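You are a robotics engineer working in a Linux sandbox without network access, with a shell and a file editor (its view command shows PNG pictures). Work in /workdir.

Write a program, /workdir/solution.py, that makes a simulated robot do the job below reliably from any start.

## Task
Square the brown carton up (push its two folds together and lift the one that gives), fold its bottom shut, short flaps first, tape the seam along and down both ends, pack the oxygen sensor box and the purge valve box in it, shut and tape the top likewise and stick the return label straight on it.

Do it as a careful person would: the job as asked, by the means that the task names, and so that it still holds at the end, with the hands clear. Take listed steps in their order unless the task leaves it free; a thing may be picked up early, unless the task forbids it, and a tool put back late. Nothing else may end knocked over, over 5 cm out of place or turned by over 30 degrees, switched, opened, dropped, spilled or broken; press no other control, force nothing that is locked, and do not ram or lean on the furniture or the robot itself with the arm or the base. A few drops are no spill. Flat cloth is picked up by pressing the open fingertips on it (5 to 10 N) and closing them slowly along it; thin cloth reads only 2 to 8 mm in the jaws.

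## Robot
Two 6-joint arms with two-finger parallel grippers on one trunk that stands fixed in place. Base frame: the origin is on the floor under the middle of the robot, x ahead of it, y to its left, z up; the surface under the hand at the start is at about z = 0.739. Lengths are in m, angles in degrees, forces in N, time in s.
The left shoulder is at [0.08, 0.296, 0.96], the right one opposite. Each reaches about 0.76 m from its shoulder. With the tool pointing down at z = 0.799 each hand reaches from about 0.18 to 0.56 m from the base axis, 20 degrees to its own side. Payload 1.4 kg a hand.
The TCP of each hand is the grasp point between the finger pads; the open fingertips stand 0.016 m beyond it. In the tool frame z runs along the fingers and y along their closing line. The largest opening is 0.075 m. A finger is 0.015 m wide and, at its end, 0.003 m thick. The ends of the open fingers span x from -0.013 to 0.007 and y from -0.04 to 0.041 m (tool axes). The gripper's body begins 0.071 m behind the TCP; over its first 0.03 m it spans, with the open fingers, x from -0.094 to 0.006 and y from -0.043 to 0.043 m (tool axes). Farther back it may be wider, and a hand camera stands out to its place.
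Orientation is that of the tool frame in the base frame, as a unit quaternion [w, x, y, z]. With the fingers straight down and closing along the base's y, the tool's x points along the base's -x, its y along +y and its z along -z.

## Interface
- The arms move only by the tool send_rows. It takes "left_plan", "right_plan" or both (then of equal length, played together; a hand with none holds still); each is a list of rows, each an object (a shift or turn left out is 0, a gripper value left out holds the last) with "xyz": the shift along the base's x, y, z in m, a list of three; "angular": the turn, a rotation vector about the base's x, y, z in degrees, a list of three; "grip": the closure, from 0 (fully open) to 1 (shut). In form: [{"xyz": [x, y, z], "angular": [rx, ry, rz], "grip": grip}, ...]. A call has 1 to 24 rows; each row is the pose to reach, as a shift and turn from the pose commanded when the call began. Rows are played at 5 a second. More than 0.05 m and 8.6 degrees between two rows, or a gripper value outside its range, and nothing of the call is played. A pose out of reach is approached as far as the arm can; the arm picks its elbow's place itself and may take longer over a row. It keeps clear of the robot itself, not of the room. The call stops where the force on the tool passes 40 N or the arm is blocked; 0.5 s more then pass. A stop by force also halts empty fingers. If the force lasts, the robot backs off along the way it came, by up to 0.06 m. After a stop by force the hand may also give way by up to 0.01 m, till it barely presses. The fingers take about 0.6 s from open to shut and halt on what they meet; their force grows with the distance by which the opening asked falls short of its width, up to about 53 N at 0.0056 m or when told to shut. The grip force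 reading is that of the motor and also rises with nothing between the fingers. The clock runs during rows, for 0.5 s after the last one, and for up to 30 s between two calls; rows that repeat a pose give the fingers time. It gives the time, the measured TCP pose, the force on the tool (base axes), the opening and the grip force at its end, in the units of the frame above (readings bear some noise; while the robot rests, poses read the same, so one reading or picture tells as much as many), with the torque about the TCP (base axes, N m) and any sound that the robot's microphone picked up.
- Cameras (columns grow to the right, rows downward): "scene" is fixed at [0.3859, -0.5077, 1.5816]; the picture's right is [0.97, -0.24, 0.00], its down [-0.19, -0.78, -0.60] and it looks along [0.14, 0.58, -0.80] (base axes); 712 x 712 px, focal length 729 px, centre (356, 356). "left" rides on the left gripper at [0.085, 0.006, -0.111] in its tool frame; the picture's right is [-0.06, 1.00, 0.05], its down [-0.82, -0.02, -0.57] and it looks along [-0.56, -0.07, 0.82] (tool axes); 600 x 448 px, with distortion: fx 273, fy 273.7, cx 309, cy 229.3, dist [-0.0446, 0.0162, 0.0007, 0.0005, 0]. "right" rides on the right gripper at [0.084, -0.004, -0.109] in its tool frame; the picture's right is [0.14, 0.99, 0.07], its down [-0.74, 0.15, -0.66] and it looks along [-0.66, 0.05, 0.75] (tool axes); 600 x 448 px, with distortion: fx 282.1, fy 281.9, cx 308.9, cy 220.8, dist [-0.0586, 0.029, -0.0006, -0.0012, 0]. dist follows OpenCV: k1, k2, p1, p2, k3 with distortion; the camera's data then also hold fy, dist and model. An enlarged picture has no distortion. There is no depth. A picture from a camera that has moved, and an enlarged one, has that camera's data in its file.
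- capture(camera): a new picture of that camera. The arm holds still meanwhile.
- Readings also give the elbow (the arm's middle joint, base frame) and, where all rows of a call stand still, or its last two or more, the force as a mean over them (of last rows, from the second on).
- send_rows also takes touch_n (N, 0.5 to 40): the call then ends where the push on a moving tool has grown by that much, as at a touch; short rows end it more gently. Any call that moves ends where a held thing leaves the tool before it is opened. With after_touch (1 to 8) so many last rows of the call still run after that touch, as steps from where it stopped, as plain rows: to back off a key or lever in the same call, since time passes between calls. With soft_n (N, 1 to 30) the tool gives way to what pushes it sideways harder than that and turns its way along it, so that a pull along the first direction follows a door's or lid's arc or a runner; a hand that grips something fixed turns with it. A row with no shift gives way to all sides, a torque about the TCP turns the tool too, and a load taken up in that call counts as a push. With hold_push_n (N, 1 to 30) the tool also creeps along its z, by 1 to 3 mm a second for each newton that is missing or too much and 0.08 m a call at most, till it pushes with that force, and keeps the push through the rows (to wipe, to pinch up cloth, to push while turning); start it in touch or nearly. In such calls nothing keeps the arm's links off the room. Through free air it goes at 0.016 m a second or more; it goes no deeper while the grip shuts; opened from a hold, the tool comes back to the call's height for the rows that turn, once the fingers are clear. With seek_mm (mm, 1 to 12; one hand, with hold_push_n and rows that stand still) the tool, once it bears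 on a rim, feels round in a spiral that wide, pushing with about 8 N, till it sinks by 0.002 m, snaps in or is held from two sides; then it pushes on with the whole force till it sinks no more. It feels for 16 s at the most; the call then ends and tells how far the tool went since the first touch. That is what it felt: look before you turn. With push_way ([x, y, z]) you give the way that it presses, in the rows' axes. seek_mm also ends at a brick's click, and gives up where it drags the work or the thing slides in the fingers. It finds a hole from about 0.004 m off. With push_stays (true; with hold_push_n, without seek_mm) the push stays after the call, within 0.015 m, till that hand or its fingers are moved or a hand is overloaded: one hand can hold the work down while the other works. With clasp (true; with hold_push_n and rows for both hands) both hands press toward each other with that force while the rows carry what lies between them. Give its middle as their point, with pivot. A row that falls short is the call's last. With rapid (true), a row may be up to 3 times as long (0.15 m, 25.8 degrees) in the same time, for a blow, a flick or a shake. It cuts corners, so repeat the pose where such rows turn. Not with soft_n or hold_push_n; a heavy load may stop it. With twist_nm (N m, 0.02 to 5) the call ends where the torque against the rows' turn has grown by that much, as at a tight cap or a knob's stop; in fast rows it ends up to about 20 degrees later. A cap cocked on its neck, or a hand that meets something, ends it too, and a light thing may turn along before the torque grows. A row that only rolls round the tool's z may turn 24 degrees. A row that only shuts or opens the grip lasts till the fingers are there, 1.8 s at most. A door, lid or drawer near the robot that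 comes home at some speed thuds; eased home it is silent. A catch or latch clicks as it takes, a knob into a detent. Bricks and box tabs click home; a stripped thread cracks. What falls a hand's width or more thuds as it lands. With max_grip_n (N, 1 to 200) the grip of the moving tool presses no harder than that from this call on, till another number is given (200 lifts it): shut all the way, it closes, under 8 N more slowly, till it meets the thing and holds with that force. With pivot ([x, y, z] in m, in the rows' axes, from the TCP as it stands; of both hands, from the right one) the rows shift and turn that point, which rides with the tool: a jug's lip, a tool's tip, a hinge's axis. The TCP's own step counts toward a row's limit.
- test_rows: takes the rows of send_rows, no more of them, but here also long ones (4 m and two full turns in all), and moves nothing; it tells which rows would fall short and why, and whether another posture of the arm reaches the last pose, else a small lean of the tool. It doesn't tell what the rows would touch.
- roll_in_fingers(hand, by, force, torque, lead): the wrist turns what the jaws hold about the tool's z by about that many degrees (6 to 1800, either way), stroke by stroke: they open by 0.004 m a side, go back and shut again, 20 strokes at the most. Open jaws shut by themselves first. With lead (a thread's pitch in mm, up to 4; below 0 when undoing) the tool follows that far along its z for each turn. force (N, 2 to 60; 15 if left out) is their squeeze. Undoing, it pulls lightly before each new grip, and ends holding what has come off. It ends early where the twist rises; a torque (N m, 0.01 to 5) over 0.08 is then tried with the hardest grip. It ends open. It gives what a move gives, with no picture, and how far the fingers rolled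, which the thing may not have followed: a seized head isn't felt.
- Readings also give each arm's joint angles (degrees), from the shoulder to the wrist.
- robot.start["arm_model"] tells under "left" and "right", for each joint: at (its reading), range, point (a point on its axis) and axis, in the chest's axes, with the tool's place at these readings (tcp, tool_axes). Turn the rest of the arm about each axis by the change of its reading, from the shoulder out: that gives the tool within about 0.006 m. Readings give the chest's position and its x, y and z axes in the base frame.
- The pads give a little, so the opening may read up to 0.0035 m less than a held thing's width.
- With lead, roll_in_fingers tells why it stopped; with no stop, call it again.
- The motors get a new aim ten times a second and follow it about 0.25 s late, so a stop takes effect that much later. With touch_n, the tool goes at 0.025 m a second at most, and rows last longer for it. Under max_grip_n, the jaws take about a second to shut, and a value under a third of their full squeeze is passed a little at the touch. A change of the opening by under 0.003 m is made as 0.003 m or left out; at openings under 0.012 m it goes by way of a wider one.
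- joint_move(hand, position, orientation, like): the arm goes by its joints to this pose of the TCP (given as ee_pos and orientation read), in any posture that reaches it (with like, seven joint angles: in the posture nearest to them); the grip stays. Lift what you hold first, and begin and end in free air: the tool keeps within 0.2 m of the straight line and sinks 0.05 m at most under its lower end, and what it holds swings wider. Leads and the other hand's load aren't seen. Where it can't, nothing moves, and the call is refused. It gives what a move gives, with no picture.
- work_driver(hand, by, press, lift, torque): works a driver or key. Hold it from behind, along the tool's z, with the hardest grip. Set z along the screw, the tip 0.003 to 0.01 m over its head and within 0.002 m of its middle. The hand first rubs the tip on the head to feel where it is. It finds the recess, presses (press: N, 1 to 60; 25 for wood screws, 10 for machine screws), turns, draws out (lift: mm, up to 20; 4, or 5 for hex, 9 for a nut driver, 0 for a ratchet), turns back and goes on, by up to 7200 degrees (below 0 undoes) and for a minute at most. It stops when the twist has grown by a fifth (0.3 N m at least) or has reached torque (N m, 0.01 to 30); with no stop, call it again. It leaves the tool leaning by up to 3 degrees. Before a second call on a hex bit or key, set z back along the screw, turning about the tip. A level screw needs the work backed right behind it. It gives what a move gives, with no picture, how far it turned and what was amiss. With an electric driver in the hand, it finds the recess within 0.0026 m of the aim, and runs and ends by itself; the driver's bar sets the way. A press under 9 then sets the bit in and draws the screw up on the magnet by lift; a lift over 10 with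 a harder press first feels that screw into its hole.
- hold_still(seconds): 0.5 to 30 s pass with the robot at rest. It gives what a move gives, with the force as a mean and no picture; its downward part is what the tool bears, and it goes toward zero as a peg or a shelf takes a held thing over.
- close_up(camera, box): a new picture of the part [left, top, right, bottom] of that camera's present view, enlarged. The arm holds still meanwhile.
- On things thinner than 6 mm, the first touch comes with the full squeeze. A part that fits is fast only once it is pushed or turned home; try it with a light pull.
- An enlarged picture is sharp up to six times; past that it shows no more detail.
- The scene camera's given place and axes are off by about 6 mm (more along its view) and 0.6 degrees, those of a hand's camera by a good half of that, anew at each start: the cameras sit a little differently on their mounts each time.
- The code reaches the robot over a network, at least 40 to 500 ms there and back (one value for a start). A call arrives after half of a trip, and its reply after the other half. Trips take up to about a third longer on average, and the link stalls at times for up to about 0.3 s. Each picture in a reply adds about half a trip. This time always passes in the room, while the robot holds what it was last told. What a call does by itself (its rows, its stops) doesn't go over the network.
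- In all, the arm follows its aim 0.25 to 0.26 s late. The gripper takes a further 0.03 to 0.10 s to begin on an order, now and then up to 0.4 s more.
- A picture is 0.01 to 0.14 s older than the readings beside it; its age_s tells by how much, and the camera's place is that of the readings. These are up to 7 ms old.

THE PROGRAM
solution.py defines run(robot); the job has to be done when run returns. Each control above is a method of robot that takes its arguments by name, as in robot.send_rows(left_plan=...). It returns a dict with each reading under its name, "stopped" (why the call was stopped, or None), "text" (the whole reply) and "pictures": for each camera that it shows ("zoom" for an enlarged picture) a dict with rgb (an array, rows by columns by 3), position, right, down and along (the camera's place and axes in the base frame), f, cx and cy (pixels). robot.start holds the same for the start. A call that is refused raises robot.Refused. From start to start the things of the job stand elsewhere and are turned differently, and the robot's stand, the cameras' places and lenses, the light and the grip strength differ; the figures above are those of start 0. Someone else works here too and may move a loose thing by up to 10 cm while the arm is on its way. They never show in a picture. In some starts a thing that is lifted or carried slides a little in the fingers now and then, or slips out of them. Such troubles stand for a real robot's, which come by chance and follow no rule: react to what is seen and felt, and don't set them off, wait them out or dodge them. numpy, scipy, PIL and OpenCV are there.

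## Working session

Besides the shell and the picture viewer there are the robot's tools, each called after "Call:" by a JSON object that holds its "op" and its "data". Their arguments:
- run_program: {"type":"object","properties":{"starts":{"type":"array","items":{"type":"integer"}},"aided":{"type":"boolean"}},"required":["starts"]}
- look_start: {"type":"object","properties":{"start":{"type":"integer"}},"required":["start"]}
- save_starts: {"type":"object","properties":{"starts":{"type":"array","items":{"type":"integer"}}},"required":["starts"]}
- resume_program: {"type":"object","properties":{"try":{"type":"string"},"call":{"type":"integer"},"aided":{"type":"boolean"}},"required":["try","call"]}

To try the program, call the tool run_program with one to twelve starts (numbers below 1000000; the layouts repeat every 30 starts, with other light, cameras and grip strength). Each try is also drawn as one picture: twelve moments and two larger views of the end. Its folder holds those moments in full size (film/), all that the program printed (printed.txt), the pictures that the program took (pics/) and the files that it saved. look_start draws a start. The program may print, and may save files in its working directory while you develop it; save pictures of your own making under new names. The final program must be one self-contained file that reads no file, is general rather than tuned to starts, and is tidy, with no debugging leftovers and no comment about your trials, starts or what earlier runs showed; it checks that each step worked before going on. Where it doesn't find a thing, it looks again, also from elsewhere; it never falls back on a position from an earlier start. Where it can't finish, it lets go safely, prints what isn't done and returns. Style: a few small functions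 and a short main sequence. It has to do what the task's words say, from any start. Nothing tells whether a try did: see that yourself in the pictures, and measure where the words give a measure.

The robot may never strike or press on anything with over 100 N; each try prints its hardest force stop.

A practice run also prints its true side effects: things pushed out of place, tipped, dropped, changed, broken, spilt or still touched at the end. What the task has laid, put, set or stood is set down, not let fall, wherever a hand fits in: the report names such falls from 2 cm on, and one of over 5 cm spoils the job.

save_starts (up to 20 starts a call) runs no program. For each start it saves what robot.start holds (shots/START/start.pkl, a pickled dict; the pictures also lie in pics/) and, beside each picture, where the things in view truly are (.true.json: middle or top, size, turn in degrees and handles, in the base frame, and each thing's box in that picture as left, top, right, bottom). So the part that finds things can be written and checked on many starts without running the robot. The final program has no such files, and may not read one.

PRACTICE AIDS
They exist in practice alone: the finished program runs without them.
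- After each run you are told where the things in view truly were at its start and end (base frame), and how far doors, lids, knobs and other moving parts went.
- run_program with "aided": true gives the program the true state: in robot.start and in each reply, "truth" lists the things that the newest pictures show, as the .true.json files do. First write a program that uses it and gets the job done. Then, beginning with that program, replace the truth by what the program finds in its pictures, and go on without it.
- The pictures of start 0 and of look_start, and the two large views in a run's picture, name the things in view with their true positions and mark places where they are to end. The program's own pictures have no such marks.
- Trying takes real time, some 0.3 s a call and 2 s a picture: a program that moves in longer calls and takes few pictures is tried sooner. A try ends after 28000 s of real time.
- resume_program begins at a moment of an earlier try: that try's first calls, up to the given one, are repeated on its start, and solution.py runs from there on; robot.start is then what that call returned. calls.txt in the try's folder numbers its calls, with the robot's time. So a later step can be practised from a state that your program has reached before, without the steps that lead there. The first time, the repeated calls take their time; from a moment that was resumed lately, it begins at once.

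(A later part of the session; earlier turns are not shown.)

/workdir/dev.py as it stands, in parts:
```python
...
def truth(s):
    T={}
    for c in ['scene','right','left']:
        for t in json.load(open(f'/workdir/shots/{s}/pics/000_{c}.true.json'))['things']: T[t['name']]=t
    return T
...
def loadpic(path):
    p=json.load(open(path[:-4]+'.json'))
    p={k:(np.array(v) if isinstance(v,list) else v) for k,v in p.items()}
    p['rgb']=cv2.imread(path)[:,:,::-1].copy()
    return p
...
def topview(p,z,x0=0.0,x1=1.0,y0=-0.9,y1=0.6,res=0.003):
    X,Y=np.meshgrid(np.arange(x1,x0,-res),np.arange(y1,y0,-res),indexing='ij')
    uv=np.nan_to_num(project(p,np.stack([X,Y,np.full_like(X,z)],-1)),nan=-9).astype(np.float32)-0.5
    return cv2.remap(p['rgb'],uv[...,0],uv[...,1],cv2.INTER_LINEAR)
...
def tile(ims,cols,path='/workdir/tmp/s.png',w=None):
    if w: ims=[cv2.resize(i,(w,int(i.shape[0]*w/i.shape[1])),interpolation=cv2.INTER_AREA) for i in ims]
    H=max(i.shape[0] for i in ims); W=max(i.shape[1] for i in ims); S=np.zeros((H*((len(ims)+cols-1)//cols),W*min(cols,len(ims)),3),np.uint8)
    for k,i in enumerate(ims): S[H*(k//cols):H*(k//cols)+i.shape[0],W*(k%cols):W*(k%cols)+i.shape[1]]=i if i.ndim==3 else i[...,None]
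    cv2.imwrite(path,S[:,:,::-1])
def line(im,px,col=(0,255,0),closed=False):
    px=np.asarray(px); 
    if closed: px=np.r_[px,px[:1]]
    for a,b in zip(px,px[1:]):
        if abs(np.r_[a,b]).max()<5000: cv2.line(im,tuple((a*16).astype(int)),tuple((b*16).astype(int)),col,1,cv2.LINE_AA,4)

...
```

```bash
cd /workdir && cat src/e_fit.py src/f_plan.py harness.py exp.py dev.py v.sh; cat solution.py
```

```text
# ------------------------------------------------- fitting shapes to pictures

def colour_map(view, colour):
    """From 0 to 1 for each pixel: how well it has that colour."""
    r, g, b = np.log(cv2.GaussianBlur(view.rgb, (0, 0), 0.8).astype(np.float32) + 6).transpose(2, 0, 1)
    margins = {"brown": (r - b - 0.3, 2 * (g - b - 0.1), 0.75 - r + g, 2 * (r - g + 0.02), r - 3.7),
               "blue": (b - r - 0.75, 2 * (b - g - 0.2)),
               "green": (g - r - 0.55, 2 * (g - b - 0.15)),
               "red": (r - g - 0.7, 0.45 - g + b)}[colour]
    return np.clip(0.5 + 4 * np.min(margins, axis=0), 0, 1)


def robot_mask(view, arms):
    mask = np.zeros(view.rgb.shape[:2], np.uint8)
    for hand, arm in arms.items():
        for hull in arm_hulls(hand, view.joints[hand] + arm.zero, view.widths[hand])[:5 if hand == view.hand else None]:
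            pixels = view.pixels(apply(arm.stand, hull))
            if pixels.min() > -5e3:
                cv2.fillConvexPoly(mask, cv2.convexHull(pixels.astype(np.int32)), 1)
    return cv2.dilate(mask, np.ones((7, 7), np.uint8))


def sample(image, pixels, outside=0):
    x, y = np.asarray(pixels, np.float32).reshape(len(pixels), -1, 2).transpose(2, 0, 1)
    found = cv2.remap(image, x, y, cv2.INTER_LINEAR, borderValue=outside)
    return found.reshape(pixels.shape[:-1] + image.shape[2:])


def first_hits(blocks, origin, rays):
    """How far each ray gets before it meets a block, and which way the face there looks."""
    reach, facing = np.full(len(rays), np.inf), np.zeros((len(rays), 3))
    for T, half in blocks:
        start, along = apply(inv(T), origin), rays @ T[:3, :3] + 1e-12
        enter, leave = (-np.sign(along) * half - start) / along, (np.sign(along) * half - start) / along
        far = enter.max(1)
        hit = (far < leave.min(1)) & (far > 0) & (far < reach)
        reach[hit], facing[hit] = far[hit], T[:3, :3].T[enter.argmax(1)[hit]]
    return reach, facing


def outline(view, blocks, spacing):
    """Points on the blocks' outlines that the view shows: block, place on it, outward way in the picture, and
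    whether something other than the blocks lies behind."""
    found = []
    for k, (T, half) in enumerate(blocks):
        eye = apply(inv(T), view.origin)
        for a, b, c in ((0, 1, 2), (1, 2, 0), (2, 0, 1)):
            count = int(2 * half[a] / spacing)
            for sb, sc in ((1, 1), (1, -1), (-1, 1), (-1, -1)):
                if count and (sb * eye[b] > half[b]) != (sc * eye[c] > half[c]):
                    out = sb * np.eye(3)[b] + sc * np.eye(3)[c]
                    found += [np.r_[k, (out + np.eye(3)[a] * ((2 * i + 1) / count - 1)) * half, T[:3, a], T[:3, :3] @ out]
                              for i in range(count)]
    found = np.array(found)
    index, local, along, out = found[:, 0].astype(int), found[:, 1:4], found[:, 4:7], found[:, 7:]
    sight = on_blocks(blocks, index, local) - view.origin
    across = np.cross(sight, along)
    across *= (np.sign(np.sum(across * out, 1)) * np.linalg.norm(sight, axis=1) / np.linalg.norm(across, axis=1))[:, None]
    (inner, inner_face), (outer, outer_face) = (first_hits(blocks, view.origin, sight + s * across) for s in (-0.003, 0.01))
    pixels = view.pixels(view.origin + sight)
    normals = view.pixels(view.origin + sight + 0.003 * across) - pixels
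    tangents = view.pixels(view.origin + sight + 0.001 * along) - pixels + 1e-9
    sideways = tangents[:, ::-1] * (1, -1) / np.linalg.norm(tangents, axis=1, keepdims=True)
    sideways *= np.sign(np.sum(sideways * normals, 1))[:, None]
    shown = (first_hits(blocks, view.origin, sight)[0] > 0.995) & (outer > 0.97)
    shown &= (outer > 1.05) | (abs(np.sum(inner_face * outer_face, 1)) < 0.9)
    return index[shown], local[shown], pixels[shown], sideways[shown], np.isinf(outer[shown])


def on_blocks(blocks, index, local):
    frames = np.array([T for T, _ in blocks])[index]
    return np.einsum("nij,nj->ni", frames[:, :3, :3], local) + frames[:, :3, 3]


def find_edges(view, blocks, colour, reach, spacing=0.008):
    """Pairs points of the outline with the edges that the picture has within `reach` pixels of them."""
    index, local, pixels, sideways, alone = outline(view, blocks, spacing)
    if not len(index):
        return index, local, pixels, sideways, np.zeros(0, bool)
    steps = np.arange(-reach - 3, reach + 4)
    lines = pixels[:, None] + steps[:, None] * sideways[:, None]
    tones, own = sample(view.tones, lines), sample(view.coloured(colour), lines)
    hidden = sample(view.hidden, lines, 1) > 0
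    change = np.linalg.norm(tones[:, 4:-2] - tones[:, 2:-4], axis=2)
    fitting = own[:, :-6] * np.where(alone[:, None], 1 - own[:, 6:], own[:, 6:]) * ~(hidden[:, :-6] | hidden[:, 6:])
    peaks = np.pad((change[:, 1:-1] >= change[:, :-2]) & (change[:, 1:-1] > change[:, 2:]), ((0, 0), (1, 1)))
    score = peaks * (change > 0.06) * (fitting > 0.3) * np.sqrt(change) * fitting * (1 - 0.5 * abs(steps[3:-3]) / reach)
    rows, best = np.arange(len(index)), np.clip(score.argmax(1), 1, 2 * reach - 1)
    a, b, c = (change[rows, best + k] for k in (-1, 0, 1))
    offset = best - reach + np.clip((a - c) / (2 * (a - 2 * b + c) - 1e-9), -0.5, 0.5)
    seen = ~hidden[:, reach:reach + 7].any(1)
    return index[seen], local[seen], (pixels + offset[:, None] * sideways)[seen], sideways[seen], score[rows, best][seen] > 0


def edge_misses(views, edges, blocks):
    return np.concatenate([np.sum((view.pixels(on_blocks(blocks, index, local)) - at) * way, 1)[found]
                           for view, (index, local, at, way, found) in zip(views, edges)])


def fit_shape(views, shape, start, spread, colour, reaches=(16, 10, 6, 4, 3), spacing=0.008):
    """Moves the blocks shape(x) onto the edges in the views; gives x and the share of the outline that fits."""
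    x = np.array(start, float)
    for reach in reaches:
        edges = [find_edges(view, shape(x), colour, reach, spacing) for view in views]
        x = fit(lambda x: edge_misses(views, edges, shape(x)), start, spread, (reach / 2, reach / 4), x)
    return x, np.sum(abs(edge_misses(views, edges, shape(x))) < 2) / max(1, sum(len(edge[0]) for edge in edges))


# ------------------------------------------------------------------ planning

FINGER_BALLS = ((0, 0.011, 0.003), (0.001, -0.001, 0.005), (-0.013, -0.001, 0.005), (0, -0.015, 0.006), (-0.013, -0.015, 0.006),
                (-0.026, -0.015, 0.006), (-0.002, -0.03, 0.009), (-0.021, -0.03, 0.009), (-0.04, -0.03, 0.009),
                (-0.006, -0.05, 0.014), (-0.035, -0.05, 0.014), (-0.064, -0.05, 0.014))
LINK_BALLS = {6: [(x, y, -0.074, 0.02) for x in (-0.012, -0.044, -0.076) for y in (-0.029, 0, 0.029)]
              + [(-0.044, 0, z, 0.033) for z in (-0.11, -0.14, -0.172)]
              + [(x, 0, -0.122, 0.01) for x in (0, 0.02, 0.04, 0.06)] + [(0.088, 0, -0.119, 0.022)],
              3: [(0.074, 0, 0.07, 0.038), (0.03, 0, 0.05, 0.035), (0, 0, 0, 0.045)],
              2: [(x, 0, 0.06, 0.04) for x in (0.06, 0.11, 0.16, 0.2)] + [(0, 0, 0, 0.055)],
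              1: [(0, 0, z, 0.05) for z in (0.12, 0.2)]}
TRUNK = [(pose((0, 0, 0.88)), vec(0.15, 0.42, 0.04)), (pose((0, 0, 0.45)), vec(0.08, 0.08, 0.45))]


def arm_balls(hand, q, width, held=()):
    """The arm as balls: their middles and radii. The fingers' come first, from their ends on."""
    frames = link_frames(hand, q)
    fingers = [(x, side * (width / 2 + 0.8 * r), z, r) for x, z, r in FINGER_BALLS for side in (-1, 1)]
    groups = [(6, fingers)] + list(LINK_BALLS.items()) + [(6, held)] * (len(held) > 0)
    middles = [np.array(balls)[:, :3] @ np.swapaxes(frames[link][..., :3, :3], -1, -2) + frames[link][..., None, :3, 3]
               for link, balls in groups]
    return np.concatenate(middles, axis=-2), np.concatenate([np.array(balls)[:, 3] for _, balls in groups])


def gaps(middles, radii, blocks, balls=None):
    """How far each ball is from the nearest of the blocks and of the other balls."""
    points = middles.reshape(-1, 3).T.astype(np.float32)
    nearest = np.ones(points.shape[1], np.float32)
    for T, half in blocks:
        back = inv(T).astype(np.float32)
        out = abs(back[:3, :3] @ points + back[:3, 3:]) - half.astype(np.float32)[:, None]
        nearest = np.minimum(nearest, np.sqrt(np.sum(np.maximum(out, 0) ** 2, 0)) + np.minimum(out.max(0), 0))
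    if balls is not None:
        others, sizes = (a[balls[1] > 0.008].astype(np.float32) for a in balls)
        squares = np.sum(others ** 2, 1)[:, None] - 2 * others @ points + np.sum(points ** 2, 0)
        nearest = np.minimum(nearest, np.min(np.sqrt(abs(squares)) - sizes[:, None], 0))
    return nearest.reshape(middles.shape[:-1]) - radii


def risk(hand, T, blocks, balls=None, width=0.0, held=(), touching=6):
    """0 for poses that are well within reach and clear; 1 where a joint is at its limit or the arm touches."""
    q, spare = solve_joints(hand, T)
    middles, radii = arm_balls(hand, q, width, held)
    lack = np.maximum(0, 1 - gaps(middles, radii, blocks + TRUNK, balls) / np.clip(radii, 0.005, 0.022))[..., touching:]
    return np.maximum(0, 1.3 - spare / 10) ** 2 + lack.max(-1) ** 2 + 0.02 * np.sum(lack ** 2, -1)


def leaning(lean_x, lean_y, roll):
    """Tool axes: fingers down and camera toward the robot, rolled, then the fingers' ends swung along x and y."""
    return from_turn(vec(lean_y, -lean_x, 0)) @ rot(Z, roll) @ aim(-Z, -X)


def fingertip(point, R):
    return pose(point - R @ FINGER_END, R)


def plan_stroke(hand, points, scenes, balls=None, wish=None, width=0.0, turn=45):
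    """Poses that lead the fingertips along points; scenes gives the blocks to keep clear of at some of them."""
    shares = np.linspace(-1, 1, len(points))

    def poses(x, k):
        return fingertip(points[k], leaning(*(x[..., :3] + shares[k] * x[..., 3:]).T))

    def cost(x):
        stops = {k: poses(x, k) for k in scenes}
        return sum(risk(hand, T, scenes[k], balls, width) + (wish(T, k) if wish else 0) for k, T in stops.items()) \
            + np.sum((x[:, 3:] / 150) ** 2, 1)

    x, worst = search(cost, (-40, -100, -170, -turn, -turn, -turn), (100, 100, 170, turn, turn, turn))
    return [poses(x, k) for k in range(len(points))], worst


def plan_way(hand, start, goal, blocks, balls, width, held=()):
    """Joint postures that lead through free air from one pose to another."""
    a, b = solve_joints(hand, start)[0], solve_joints(hand, goal)[0]
    shares = np.linspace(0, 1, int(np.clip(abs(b - a).max() / 5, 10, 24)))[1:-1, None]

    def way(x):
        return a + shares * (b - a) + np.sin(np.pi * shares) * x[..., None, :6] + np.sin(2 * np.pi * shares) * x[..., None, 6:]

    def cost(x):
        T = tool_pose(hand, way(x))
        ends = np.broadcast_to([start[:3, 3], goal[:3, 3]], (len(x), 2, 3))
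        strides = length(np.diff(np.concatenate([ends[:, :1], T[..., :3, 3], ends[:, 1:]], 1), axis=1))
        return risk(hand, T, blocks, balls, width, held, 0).max(1) + np.sum((x / 120) ** 2, 1) + 20 * np.sum(strides ** 2, 1) / 10

    x = np.zeros(12)
    if risk(hand, tool_pose(hand, way(x)), blocks, balls, width, held, 0).max() > 0.25:
        bound = vec(40, 45, 45, 45, 45, 45, 15, 18, 18, 20, 20, 20)
        x = search(cost, -bound, bound, 120)[0]
    T = tool_pose(hand, way(x))
    return list(T) + [goal], risk(hand, T, blocks, balls, width, held, 0).max()
"""development harness: logs calls, lets experiments resume."""
import os,sys,glob,pickle,time,json,numpy as np
np.set_printoptions(precision=3,suppress=True,linewidth=160)
def load(g):
    for f in sorted(glob.glob('/workdir/src/*.py')): exec(compile(open(f).read(),f,'exec'),g)
    wr=g['within_reach']
    def within_reach(hand,T):
        U=wr(hand,T)
        if U is not T:
            d=np.linalg.norm(U[:3,3]-T[:3,3]); a=np.linalg.norm(g['turn_of'](U[:3,:3]@T[:3,:3].T))
            if (d>0.003 or a>8) and g.get('_last')!=(hand,LOG[0].n): g['_last']=(hand,LOG[0].n); print(f'  clamp {hand} {d*1000:.0f}mm {a:.0f}deg',g['solve_joints'](hand,T)[0].round())
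        return U
    g['within_reach']=within_reach
LOG=[None]
class Log:
    def __init__(s,robot,n0=0):
        s.r=robot; s.start=robot.start; s.Refused=robot.Refused; s.n=n0; s.f=open('log.pkl','ab'); s.truth={}; s.t0=time.time()
        s.note(robot.start); s.hook=None; s.mem={}; s.A=None; LOG[0]=s
    def note(s,r):
        t=r.get('truth') if isinstance(r,dict) else None
        if t:
            s.fresh={x['name']:x for x in (t['things'] if isinstance(t,dict) else t)}
            s.truth.update(s.fresh)
    def __getattr__(s,name):
        fn=getattr(s.r,name)
        def call(**k):
            t=time.time(); r=fn(**k); s.n+=1; s.note(r)
            pickle.dump(dict(n=s.n,arms={h:dict(a.__dict__) for h,a in s.A.items()} if s.A else None,mem=s.mem,name=name,args=k,dt=time.time()-t,reply={a:b for a,b in r.items() if a!='pictures'},pics=list(r.get('pictures',{}))),s.f); s.f.flush()
            if r.get('stopped'): print(f'[{s.n}] STOPPED',r['stopped'][:150])
            for key in r:
                if 'reach' in key or 'clear' in key: print(f'[{s.n}]',key,r[key])
            if s.hook: s.hook(name,r)
            return r
        return call
def readlog(run):
    d=run if str(run).startswith('/') else '/workdir/runs/'+run if isinstance(run,str) else glob.glob(f'/workdir/runs/{int(run):03d}_*')[0]
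    out=[]
    with open(d+'/log.pkl','rb') as f:
        while True:
            try: out.append(pickle.load(f))
            except EOFError: return out
def state(R,tag='',cam='scene'):
    if cam: R.capture(camera=cam)
    T=R.fresh; c=T.get('brown carton',{})
    w=[(180-T['brown carton back wall']['now']) if 'back' in n else T[n]['now'] for n in T if n.endswith('wall')]
    f=lambda e:' '.join(f"{n[0].upper()}{T['brown carton %s %s flap'%(n,e)]['now']:.0f}" if 'brown carton %s %s flap'%(n,e) in T else n[0]+'?' for n in ('left','right','front','back'))
    print(f'[{R.n}] {tag}: c',c.get('centre'),'yaw',c.get('yaw'),'tilt',c.get('tilt'),'wall',w[:1],'bot',f('bottom'),'top',f('top'))
def save(R,**k): pickle.dump(k,open(f'state_{R.n}.pkl','wb'))
def restore(run,n):
    return pickle.load(open(glob.glob(f'/workdir/runs/{int(run):03d}_*')[0]+f'/state_{n}.pkl','rb'))

def begin(robot,g,run=None,n=0):
    R=Log(robot,n)
    if run:
        L=[l for l in readlog(run) if l['n']<=n]
        assert L[-1]['n']==n
        for l in L: R.note(l['reply']); pickle.dump(l,R.f)
        R.note(robot.start)
        if 'left_ee_pos' not in R.start: R.start=[l['reply'] for l in L if 'left_ee_pos' in l['reply']][-1]
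    A=g['Arms'](R); R.A=A
    if run:
        for h in A:
            A[h].__dict__.update(L[-1]['arms'][h]); A[h].note(R.start)
        R.mem=L[-1]['mem']
    return R,A
def mark(R,tag):
    R.hold_still(seconds=0.5); print('MARK',tag,R.n)
def calibrated(R,A,g):
    import dev
    views=g['look_around'](A); cal=g['Calibration'](A,views); c=R.truth['brown carton']
    C=cal.level_on(g['pose']([*c['centre'][:2],c['foot_top_z'][0]],g['rot']([0,0,1],c['yaw'])))
    R.mem['C']=C; R.mem['W']=C@g['inv'](g['pose']([*c['centre'][:2],c['foot_top_z'][0]],g['rot']([0,0,1],true_yaw(R))))
    dev.saveviews(views,R.truth); mark(R,'calibrated'); return C
def true_yaw(R):
    T=R.truth; d=np.subtract(T['brown carton back wall']['pivot'],T['brown carton']['centre']); return np.degrees(np.arctan2(d[1],d[0]))
SIDES=('front','right','back','left')
def true_carton(R,g,cam='scene'):
    """pose (in the program's frame), opening and flaps from the truth"""
    if cam: R.capture(camera=cam)
    T=R.truth; F=R.fresh
    w=[(180-F[n]['now']) if 'back' in n else F[n]['now'] for n in F if n.endswith('wall')]; th=w[0] if w else T['brown carton right wall']['now']
    fl=np.array([T.get(f'brown carton {s} {e} flap',{}).get('now',0) for e in ('bottom','top') for s in SIDES])
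    B=g['carton_blocks'](np.eye(4),th,fl); a=[];b=[]
    for k,s in enumerate(SIDES):
        for j,n in enumerate((f'brown carton {s} wall' if k else 'brown carton',f'brown carton {s} bottom flap',f'brown carton {s} top flap')):
            if n in F: a.append(B[3*k+j][0][:3,3]); b.append(F[n]['centre'])
    a,b=np.array(a),np.array(b); Rm=g['Rotation'].align_vectors(b-b.mean(0),a-a.mean(0))[0].as_matrix()
    return R.mem['W']@g['pose'](b.mean(0)-Rm@a.mean(0),Rm),th,fl
def true_blocks(R,g,skip=()):
    W=R.mem['W']; z=R.mem['C'][2,3]; pose,rot,vec=g['pose'],g['rot'],g['vec']
    B=[(pose((0.75,-0.2,z-0.05)),vec(0.5,1,0.05))]
    for n in ('oxygen sensor box','purge valve box','label feeder','return label','red tape gun'):
        if n in R.truth and n not in skip: t=R.truth[n]; B.append((W@pose(t['centre'],rot([0,0,1],t['yaw'])),np.array(t['size'])/2))
    return B
# helpers for experiments; exec'd into solution globals
import time,pickle
from harness import state,mark
def tip(p,R): return pose(vec(*p)-R@FINGER_END,R)
def other(A,h): o=A[OTHER[h]]; return arm_balls(o.hand,solve_joints(o.hand,o.goal)[0],o.width)
def fat(blocks,d=0.008): return [(T,h+d) for T,h in blocks]
def go(A,h,T,blocks,held=(),**k):
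    way,r=plan_way(h,A[h].goal,T,blocks,other(A,h),A[h].width,held)
    if r>0.7: print('  way risk',h,round(float(r),2))
    return A.move(0.22,40,**{h:way},**k)
ROLLER=vec(0.1425,-0.051,0)
def gun_at(p,forward,raise_):
    f=unit(forward); Rg=np.column_stack([f,Z,np.cross(f,Z)])@rot(Z,-raise_)
    return pose(p,Rg)@pose(-ROLLER)
def look_from(A,h,cam,P,env,M):
    def T(x): return pose(cam,leaning(*x.T))@pose(-M[:3,3])
    x,c=search(lambda x:risk(h,T(x),env,other(A,h),touching=0)+8*(1-((T(x)@M)[:,:3,:3]@unit([0,-0.42,1]))@unit(P-cam)),(-60,-120,-170),(120,120,170))
    if c>0.5: print('  look cost',c)
    go(A,h,T(x),env)
def zoom(R,A,h,P,half=70):
    v=View(A,h); p=np.clip(v.pixels(P),half,(600-half,448-half)); return R.close_up(camera=h,box=[int(a) for a in (p[0]-half,p[1]-half*.75,p[0]+half,p[1]+half*.75)])
import json,pickle,numpy as np,cv2
def truth(s):
    T={}
    for c in ['scene','right','left']:
        for t in json.load(open(f'/workdir/shots/{s}/pics/000_{c}.true.json'))['things']: T[t['name']]=t
    return T
def start(s): return pickle.load(open(f'/workdir/shots/{s}/start.pkl','rb'))
def loadpic(path):
    p=json.load(open(path[:-4]+'.json'))
    p={k:(np.array(v) if isinstance(v,list) else v) for k,v in p.items()}
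    p['rgb']=cv2.imread(path)[:,:,::-1].copy()
    return p
def project(p,P):
    d=np.asarray(P,float)-p['position']
    z=d@p['along']; z=np.where(z>1e-3,z,np.nan)
    x=d@p['right']/z; y=d@p['down']/z
    if 'dist' in p:
        k1,k2,p1,p2,k3=p['dist']; r=x*x+y*y; g=1+k1*r+k2*r*r+k3*r**3
        x,y=x*g+2*p1*x*y+p2*(r+2*x*x),y*g+p1*(r+2*y*y)+2*p2*x*y
    return np.stack([p['cx']+p['f']*x,p['cy']+p.get('fy',p['f'])*y],-1)
def topview(p,z,x0=0.0,x1=1.0,y0=-0.9,y1=0.6,res=0.003):
    X,Y=np.meshgrid(np.arange(x1,x0,-res),np.arange(y1,y0,-res),indexing='ij')
    uv=np.nan_to_num(project(p,np.stack([X,Y,np.full_like(X,z)],-1)),nan=-9).astype(np.float32)-0.5
    return cv2.remap(p['rgb'],uv[...,0],uv[...,1],cv2.INTER_LINEAR)
def views(run,g,name='views.pkl'):
    vs,T=pickle.load(open(f'/workdir/runs/{run}/{name}','rb')); out=[]
    for d in vs:
        v=g['View'].__new__(g['View']); v.__dict__.update(d); out.append(v); v.maps={}
        v.tones=np.log(cv2.GaussianBlur(v.rgb,(0,0),0.7).astype(np.float32)+60)
        if 'hidden' not in d:
            import types; v.widths=dict(left=0,right=0); v.hidden=g['robot_mask'](v,{h:types.SimpleNamespace(zero=np.zeros(6)) for h in ('left','right')})
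    return out,T
def tile(ims,cols,path='/workdir/tmp/s.png',w=None):
    if w: ims=[cv2.resize(i,(w,int(i.shape[0]*w/i.shape[1])),interpolation=cv2.INTER_AREA) for i in ims]
    H=max(i.shape[0] for i in ims); W=max(i.shape[1] for i in ims); S=np.zeros((H*((len(ims)+cols-1)//cols),W*min(cols,len(ims)),3),np.uint8)
    for k,i in enumerate(ims): S[H*(k//cols):H*(k//cols)+i.shape[0],W*(k%cols):W*(k%cols)+i.shape[1]]=i if i.ndim==3 else i[...,None]
    cv2.imwrite(path,S[:,:,::-1])
def line(im,px,col=(0,255,0),closed=False):
    px=np.asarray(px); 
    if closed: px=np.r_[px,px[:1]]
    for a,b in zip(px,px[1:]):
        if abs(np.r_[a,b]).max()<5000: cv2.line(im,tuple((a*16).astype(int)),tuple((b*16).astype(int)),col,1,cv2.LINE_AA,4)

def saveviews(vs,T,name='views.pkl'): pickle.dump(([{k:x for k,x in v.__dict__.items() if k not in('tones','maps')} for v in vs],T),open(name,'wb'))
def overlay(g,v,blocks,colour='brown',reach=4,spacing=0.008):
    im=v.rgb.copy(); im[v.hidden>0]=im[v.hidden>0]//2+np.array([0,0,50],np.uint8)
    index,local,at,way,found=g['find_edges'](v,blocks,colour,reach,spacing)
    if len(index):
        px=v.pixels(g['on_blocks'](blocks,index,local))
        for p,a,f in zip(px,at,found): cv2.circle(im,tuple((p*16).astype(int)),20,(0,255,0) if f and np.linalg.norm(p-a)<2 else (255,0,0),-1,cv2.LINE_AA,4)
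    return im
#!/bin/bash
# v.sh cols width [pattern]: contact sheet of the newest run's pictures
d=$(ls -d runs/*/ | tail -1)
python3 sheet.py $1 $2 $(ls $d/pics/*.png | grep -v /000_ | grep -E "${3:-.}")
import sys; sys.path.insert(0,'/workdir')
import harness,dev; harness.load(globals()); exec(open('/workdir/exp.py').read())
def run(robot):
    R,A=harness.begin(robot,globals(),'023_start0',36); C=R.mem['C']; W=R.mem['W']; z=C[2,3]
    H=tip((-0.04,-0.0175,-0.014),aim([sind(40),0,-cosd(40)],-X)); A['right'].carry(4.4,apply(inv(H),(0.02,0,0)),apply(inv(H),ROLLER))
    def rep(tag):
        Gn=A['right'].at()@inv(H); zoom(R,A,'left',apply(Gn,ROLLER)+0.02*X,90); g=R.fresh.get('red tape gun',{})
        print(R.n,tag,'roller',(apply(Gn,ROLLER)-z*Z).round(3),'axis',Gn[:3,2].round(2),A['right'].force,'slip',g and (apply(inv(Gn)@W,g['centre'])*1000).round(),g.get('tilt'),set(A.reply)-keys)
    def Q(x,h,a): return gun_at(vec(x,-0.2,z+0.025+h),X,a)@H
    A.move(right=Q(0.5,0.03,50)); keys=set(A.reply); rep('over')
    for a,f in ((50,6),(50,16),(25,12),(85,12),(110,10)):
        A.move(right=Q(0.48,0.03,a)); A.move(0.04,right=Q(0.48,0,a)); A.move(right=Q(0.48,0,a),push=dict(right=-f*Z))
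        A.move(0.04,right=Q(0.42,0,a),push=dict(right=-f*Z)); rep((a,f)); A.move(0.04,right=Q(0.42,0.03,a))
```

View /workdir/start0/pics/000_scene.png

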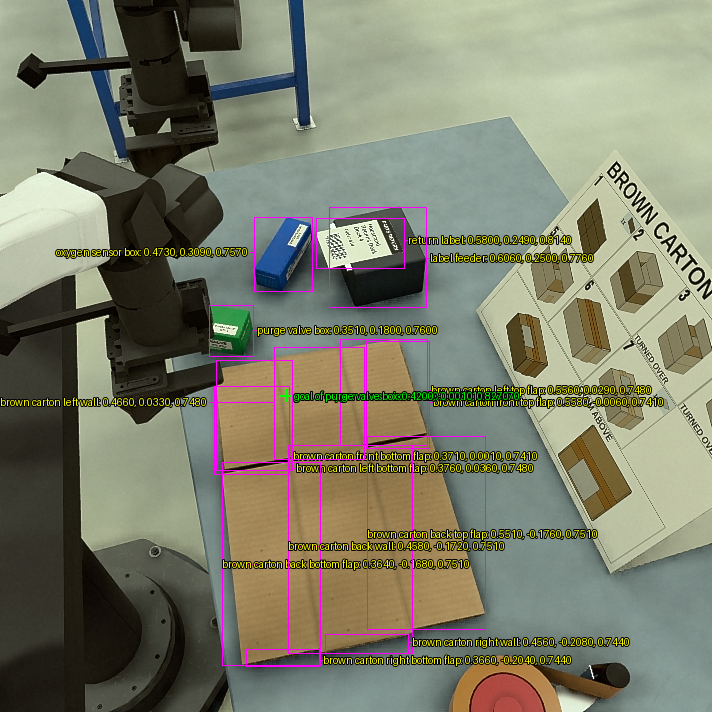

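```bash
cd /workdir && ls runs tmp | head -80; cat runs/024_start0/printed.txt | tail -30; python3 -c "
import dev
T=dev.truth(0)
for n,t in T.items(): print(n,{k:v for k,v in t.items() if k!='name'})
"
```

```text
runs:
002_start7
003_start18
004_start18
005_start0
006_start0
007_start0
008_start12
009_start12
010_start16
011_start16
012_start16
013_start16
014_start16
015_start0
015_start16
016_start0
016_start16
016_start7
017_start0
018_start0
019_start0
020_start0
021_start0
022_start0
023_start0
024_start0

tmp:
ba.py
ba2.py
ba3.py
ba4.py
ba_0.pkl
ba_16.pkl
design.py
fric.py
s.png
sheet0.png
sheet12.png
sheet18.png
sheet6.png
sysid.py
t.py
39 over roller [ 0.501 -0.202  0.056] axis [-0.01 -1.    0.  ] [ 3.6 -1.7 -4. ] slip [ 2.  1. -4.] 89 set()
45 (50, 6) roller [ 0.421 -0.205  0.023] axis [-0.01 -1.    0.01] [ 2.8 -0.9  0.8] slip [ 2.  2. -3.] 88 set()
52 (50, 16) roller [ 0.425 -0.206  0.021] axis [-0.01 -1.    0.02] [ 3.1 -1.7  8.5] slip [ 2.  3. -3.] 88 set()
59 (25, 12) roller [ 0.42  -0.195  0.017] axis [ 0.05 -1.    0.  ] [1.6 0.3 3.9] slip [ 2.  4. -2.] 89 set()
66 (85, 12) roller [ 0.445 -0.204  0.023] axis [ 0.01 -1.    0.01] [ 3.4 -0.3  7.3] slip [ 1.  2. -3.] 88 set()
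  clamp right 0mm 9deg [ -6.  74.  15. 119. -50.  83.]
  clamp right 0mm 8deg [ -6.  75.  15. 118. -50.  83.]
73 (110, 10) roller [ 0.44  -0.186  0.02 ] axis [-0.07 -1.   -0.03] [ 3.7 -0.2  4.9] slip [ 2. -2. -3.] 91 set()
  clamp right 0mm 9deg [ -8.  72.  14. 119. -48.  81.]
brown carton {'centre': [0.465, -0.003, 0.741], 'size': [0.24, 0.101, 0.004], 'yaw': -92.0, 'tilt': 0, 'foot_top_z': [0.739, 0.742], 'box': [137, 195, 248, 224]}
oxygen sensor box {'centre': [0.473, 0.309, 0.757], 'size': [0.122, 0.043, 0.037], 'yaw': 55.0, 'tilt': 0, 'foot_top_z': [0.739, 0.776], 'box': [322, 190, 392, 250]}
brown carton inside {'top': [0.42, -0.001, 0.827], 'size': [0.228, 0.158], 'yaw': -92.0}
purge valve box {'centre': [0.351, 0.18, 0.76], 'size': [0.087, 0.051, 0.043], 'yaw': -25.0, 'tilt': 0, 'foot_top_z': [0.739, 0.782], 'box': [243, 117, 298, 194]}
return label {'centre': [0.58, 0.249, 0.814], 'size': [0.076, 0.114, 0.0], 'yaw': -88.0, 'tilt': 0, 'foot_top_z': [0.813, 0.815], 'box': [302, 267, 353, 317]}
brown carton front bottom flap {'centre': [0.371, 0.001, 0.741], 'handles': [[0.338, 0.042, 0.741]], 'moves': 'turns', 'axis': [0.04, 1.0, 0.0], 'pivot': [0.414, 0.0, 0.741], 'now': 0.0, 'shut_open': [90.0, 0.0], 'box': [77, 143, 240, 202]}
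brown carton left bottom flap {'centre': [0.376, 0.036, 0.748], 'handles': [[0.34, 0.01, 0.749]], 'moves': 'turns', 'axis': [-0.04, -1.0, 0.03], 'pivot': [0.419, 0.034, 0.748], 'now': 0.0, 'shut_open': [90.0, 0.0], 'box': [118, 147, 240, 206]}
brown carton back bottom flap {'centre': [0.364, -0.168, 0.751], 'handles': [[0.328, -0.206, 0.751]], 'moves': 'turns', 'axis': [-0.04, -1.0, 0.0], 'pivot': [0.407, -0.17, 0.751], 'now': 0.0, 'shut_open': [90.0, 0.0], 'box': [-3, 152, 138, 210]}
brown carton right bottom flap {'centre': [0.366, -0.204, 0.744], 'handles': [[0.333, -0.175, 0.743]], 'moves': 'turns', 'axis': [0.04, 1.0, -0.03], 'pivot': [0.41, -0.205, 0.744], 'now': -0.0, 'shut_open': [90.0, 0.0]}
brown carton left wall {'centre': [0.466, 0.033, 0.748], 'moves': 'turns', 'axis': [-1.0, 0.04, 0.0], 'pivot': [0.463, -0.052, 0.749], 'now': 2.0, 'shut_open': [90.0, 0.0], 'box': [140, 198, 248, 251]}
brown carton back wall {'centre': [0.458, -0.172, 0.751], 'moves': 'turns', 'axis': [-1.0, 0.04, 0.0], 'pivot': [0.453, -0.292, 0.749], 'now': 178.0, 'shut_open': [90.0, 0.0], 'box': [3, 203, 162, 257]}
brown carton right wall {'centre': [0.456, -0.208, 0.744], 'moves': 'turns', 'axis': [-1.0, 0.04, 0.0], 'pivot': [0.46, -0.122, 0.742], 'now': 2.0, 'shut_open': [90.0, 0.0]}
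brown carton left top flap {'centre': [0.556, 0.029, 0.748], 'handles': [[0.591, 0.027, 0.748]], 'moves': 'turns', 'axis': [0.04, 1.0, -0.03], 'pivot': [0.513, 0.031, 0.748], 'now': 0.0, 'shut_open': [90.0, 0.0], 'box': [162, 246, 233, 284]}
brown carton front top flap {'centre': [0.558, -0.006, 0.741], 'handles': [[0.593, -0.008, 0.741]], 'moves': 'turns', 'axis': [-0.04, -1.0, 0.0], 'pivot': [0.515, -0.005, 0.741], 'now': 0.0, 'shut_open': [90.0, 0.0], 'box': [160, 251, 259, 282]}
brown carton back top flap {'centre': [0.551, -0.176, 0.751], 'handles': [[0.586, -0.178, 0.751]], 'moves': 'turns', 'axis': [0.04, 1.0, 0.0], 'pivot': [0.508, -0.174, 0.751], 'now': 0.0, 'shut_open': [90.0, 0.0], 'box': [42, 252, 175, 289]}
label feeder {'centre': [0.606, 0.25, 0.776], 'size': [0.12, 0.118, 0.075], 'yaw': -88.0, 'tilt': 0, 'foot_top_z': [0.739, 0.814], 'box': [292, 252, 365, 326]}
```

```bash
cd /workdir && cat > tmp/lay.py <<'E'
import sys; sys.path.insert(0,'/workdir')
import dev,cv2,numpy as np
ims=[]
for s in range(20):
    T=dev.truth(s); p=dev.loadpic(f'/workdir/shots/{s}/pics/000_scene.png'); z=T['brown carton']['foot_top_z'][0] if 'brown carton' in T else .74
    res=0.004; im=dev.topview(p,z,0.0,0.92,-0.85,0.55,res)//2+40
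    P=lambda x,y:np.stack([(0.55-y)/res,(0.92-x)/res],-1)
    def box(c,sz,yaw,col):
        a=np.radians(yaw);u=np.array([np.cos(a),np.sin(a)]);v=np.array([-u[1],u[0]])
        q=np.array([np.array(c[:2])+i*u*sz[0]/2+j*v*sz[1]/2 for i,j in((1,1),(1,-1),(-1,-1),(-1,1))]); dev.line(im,P(q[:,0],q[:,1]),col,True)
    for n,col in (('oxygen sensor box',(60,120,255)),('purge valve box',(0,255,0)),('label feeder',(255,255,255)),('red tape gun',(255,0,0))):
        if n in T: box(T[n]['centre'],T[n]['size'],T[n]['yaw'],col)
    c=T.get('brown carton')
    if c: a=np.radians(c['yaw']); box(np.array(c['centre'][:2])+0.085*np.array([np.cos(a),np.sin(a)]),(0.41,0.274),c['yaw'],(255,200,0))
    for y in(.3,-.3): cv2.circle(im,tuple(P(0.06,y).astype(int)),4,(255,255,0),-1)
    cv2.drawMarker(im,tuple(P(0.42,-0.1).astype(int)),(255,0,255),0,8)
    cv2.putText(im,str(s),(4,16),0,0.55,(255,255,255)); ims.append(im)
dev.tile(ims,4)
E
python3 tmp/lay.py
```

```text
(no output)
```

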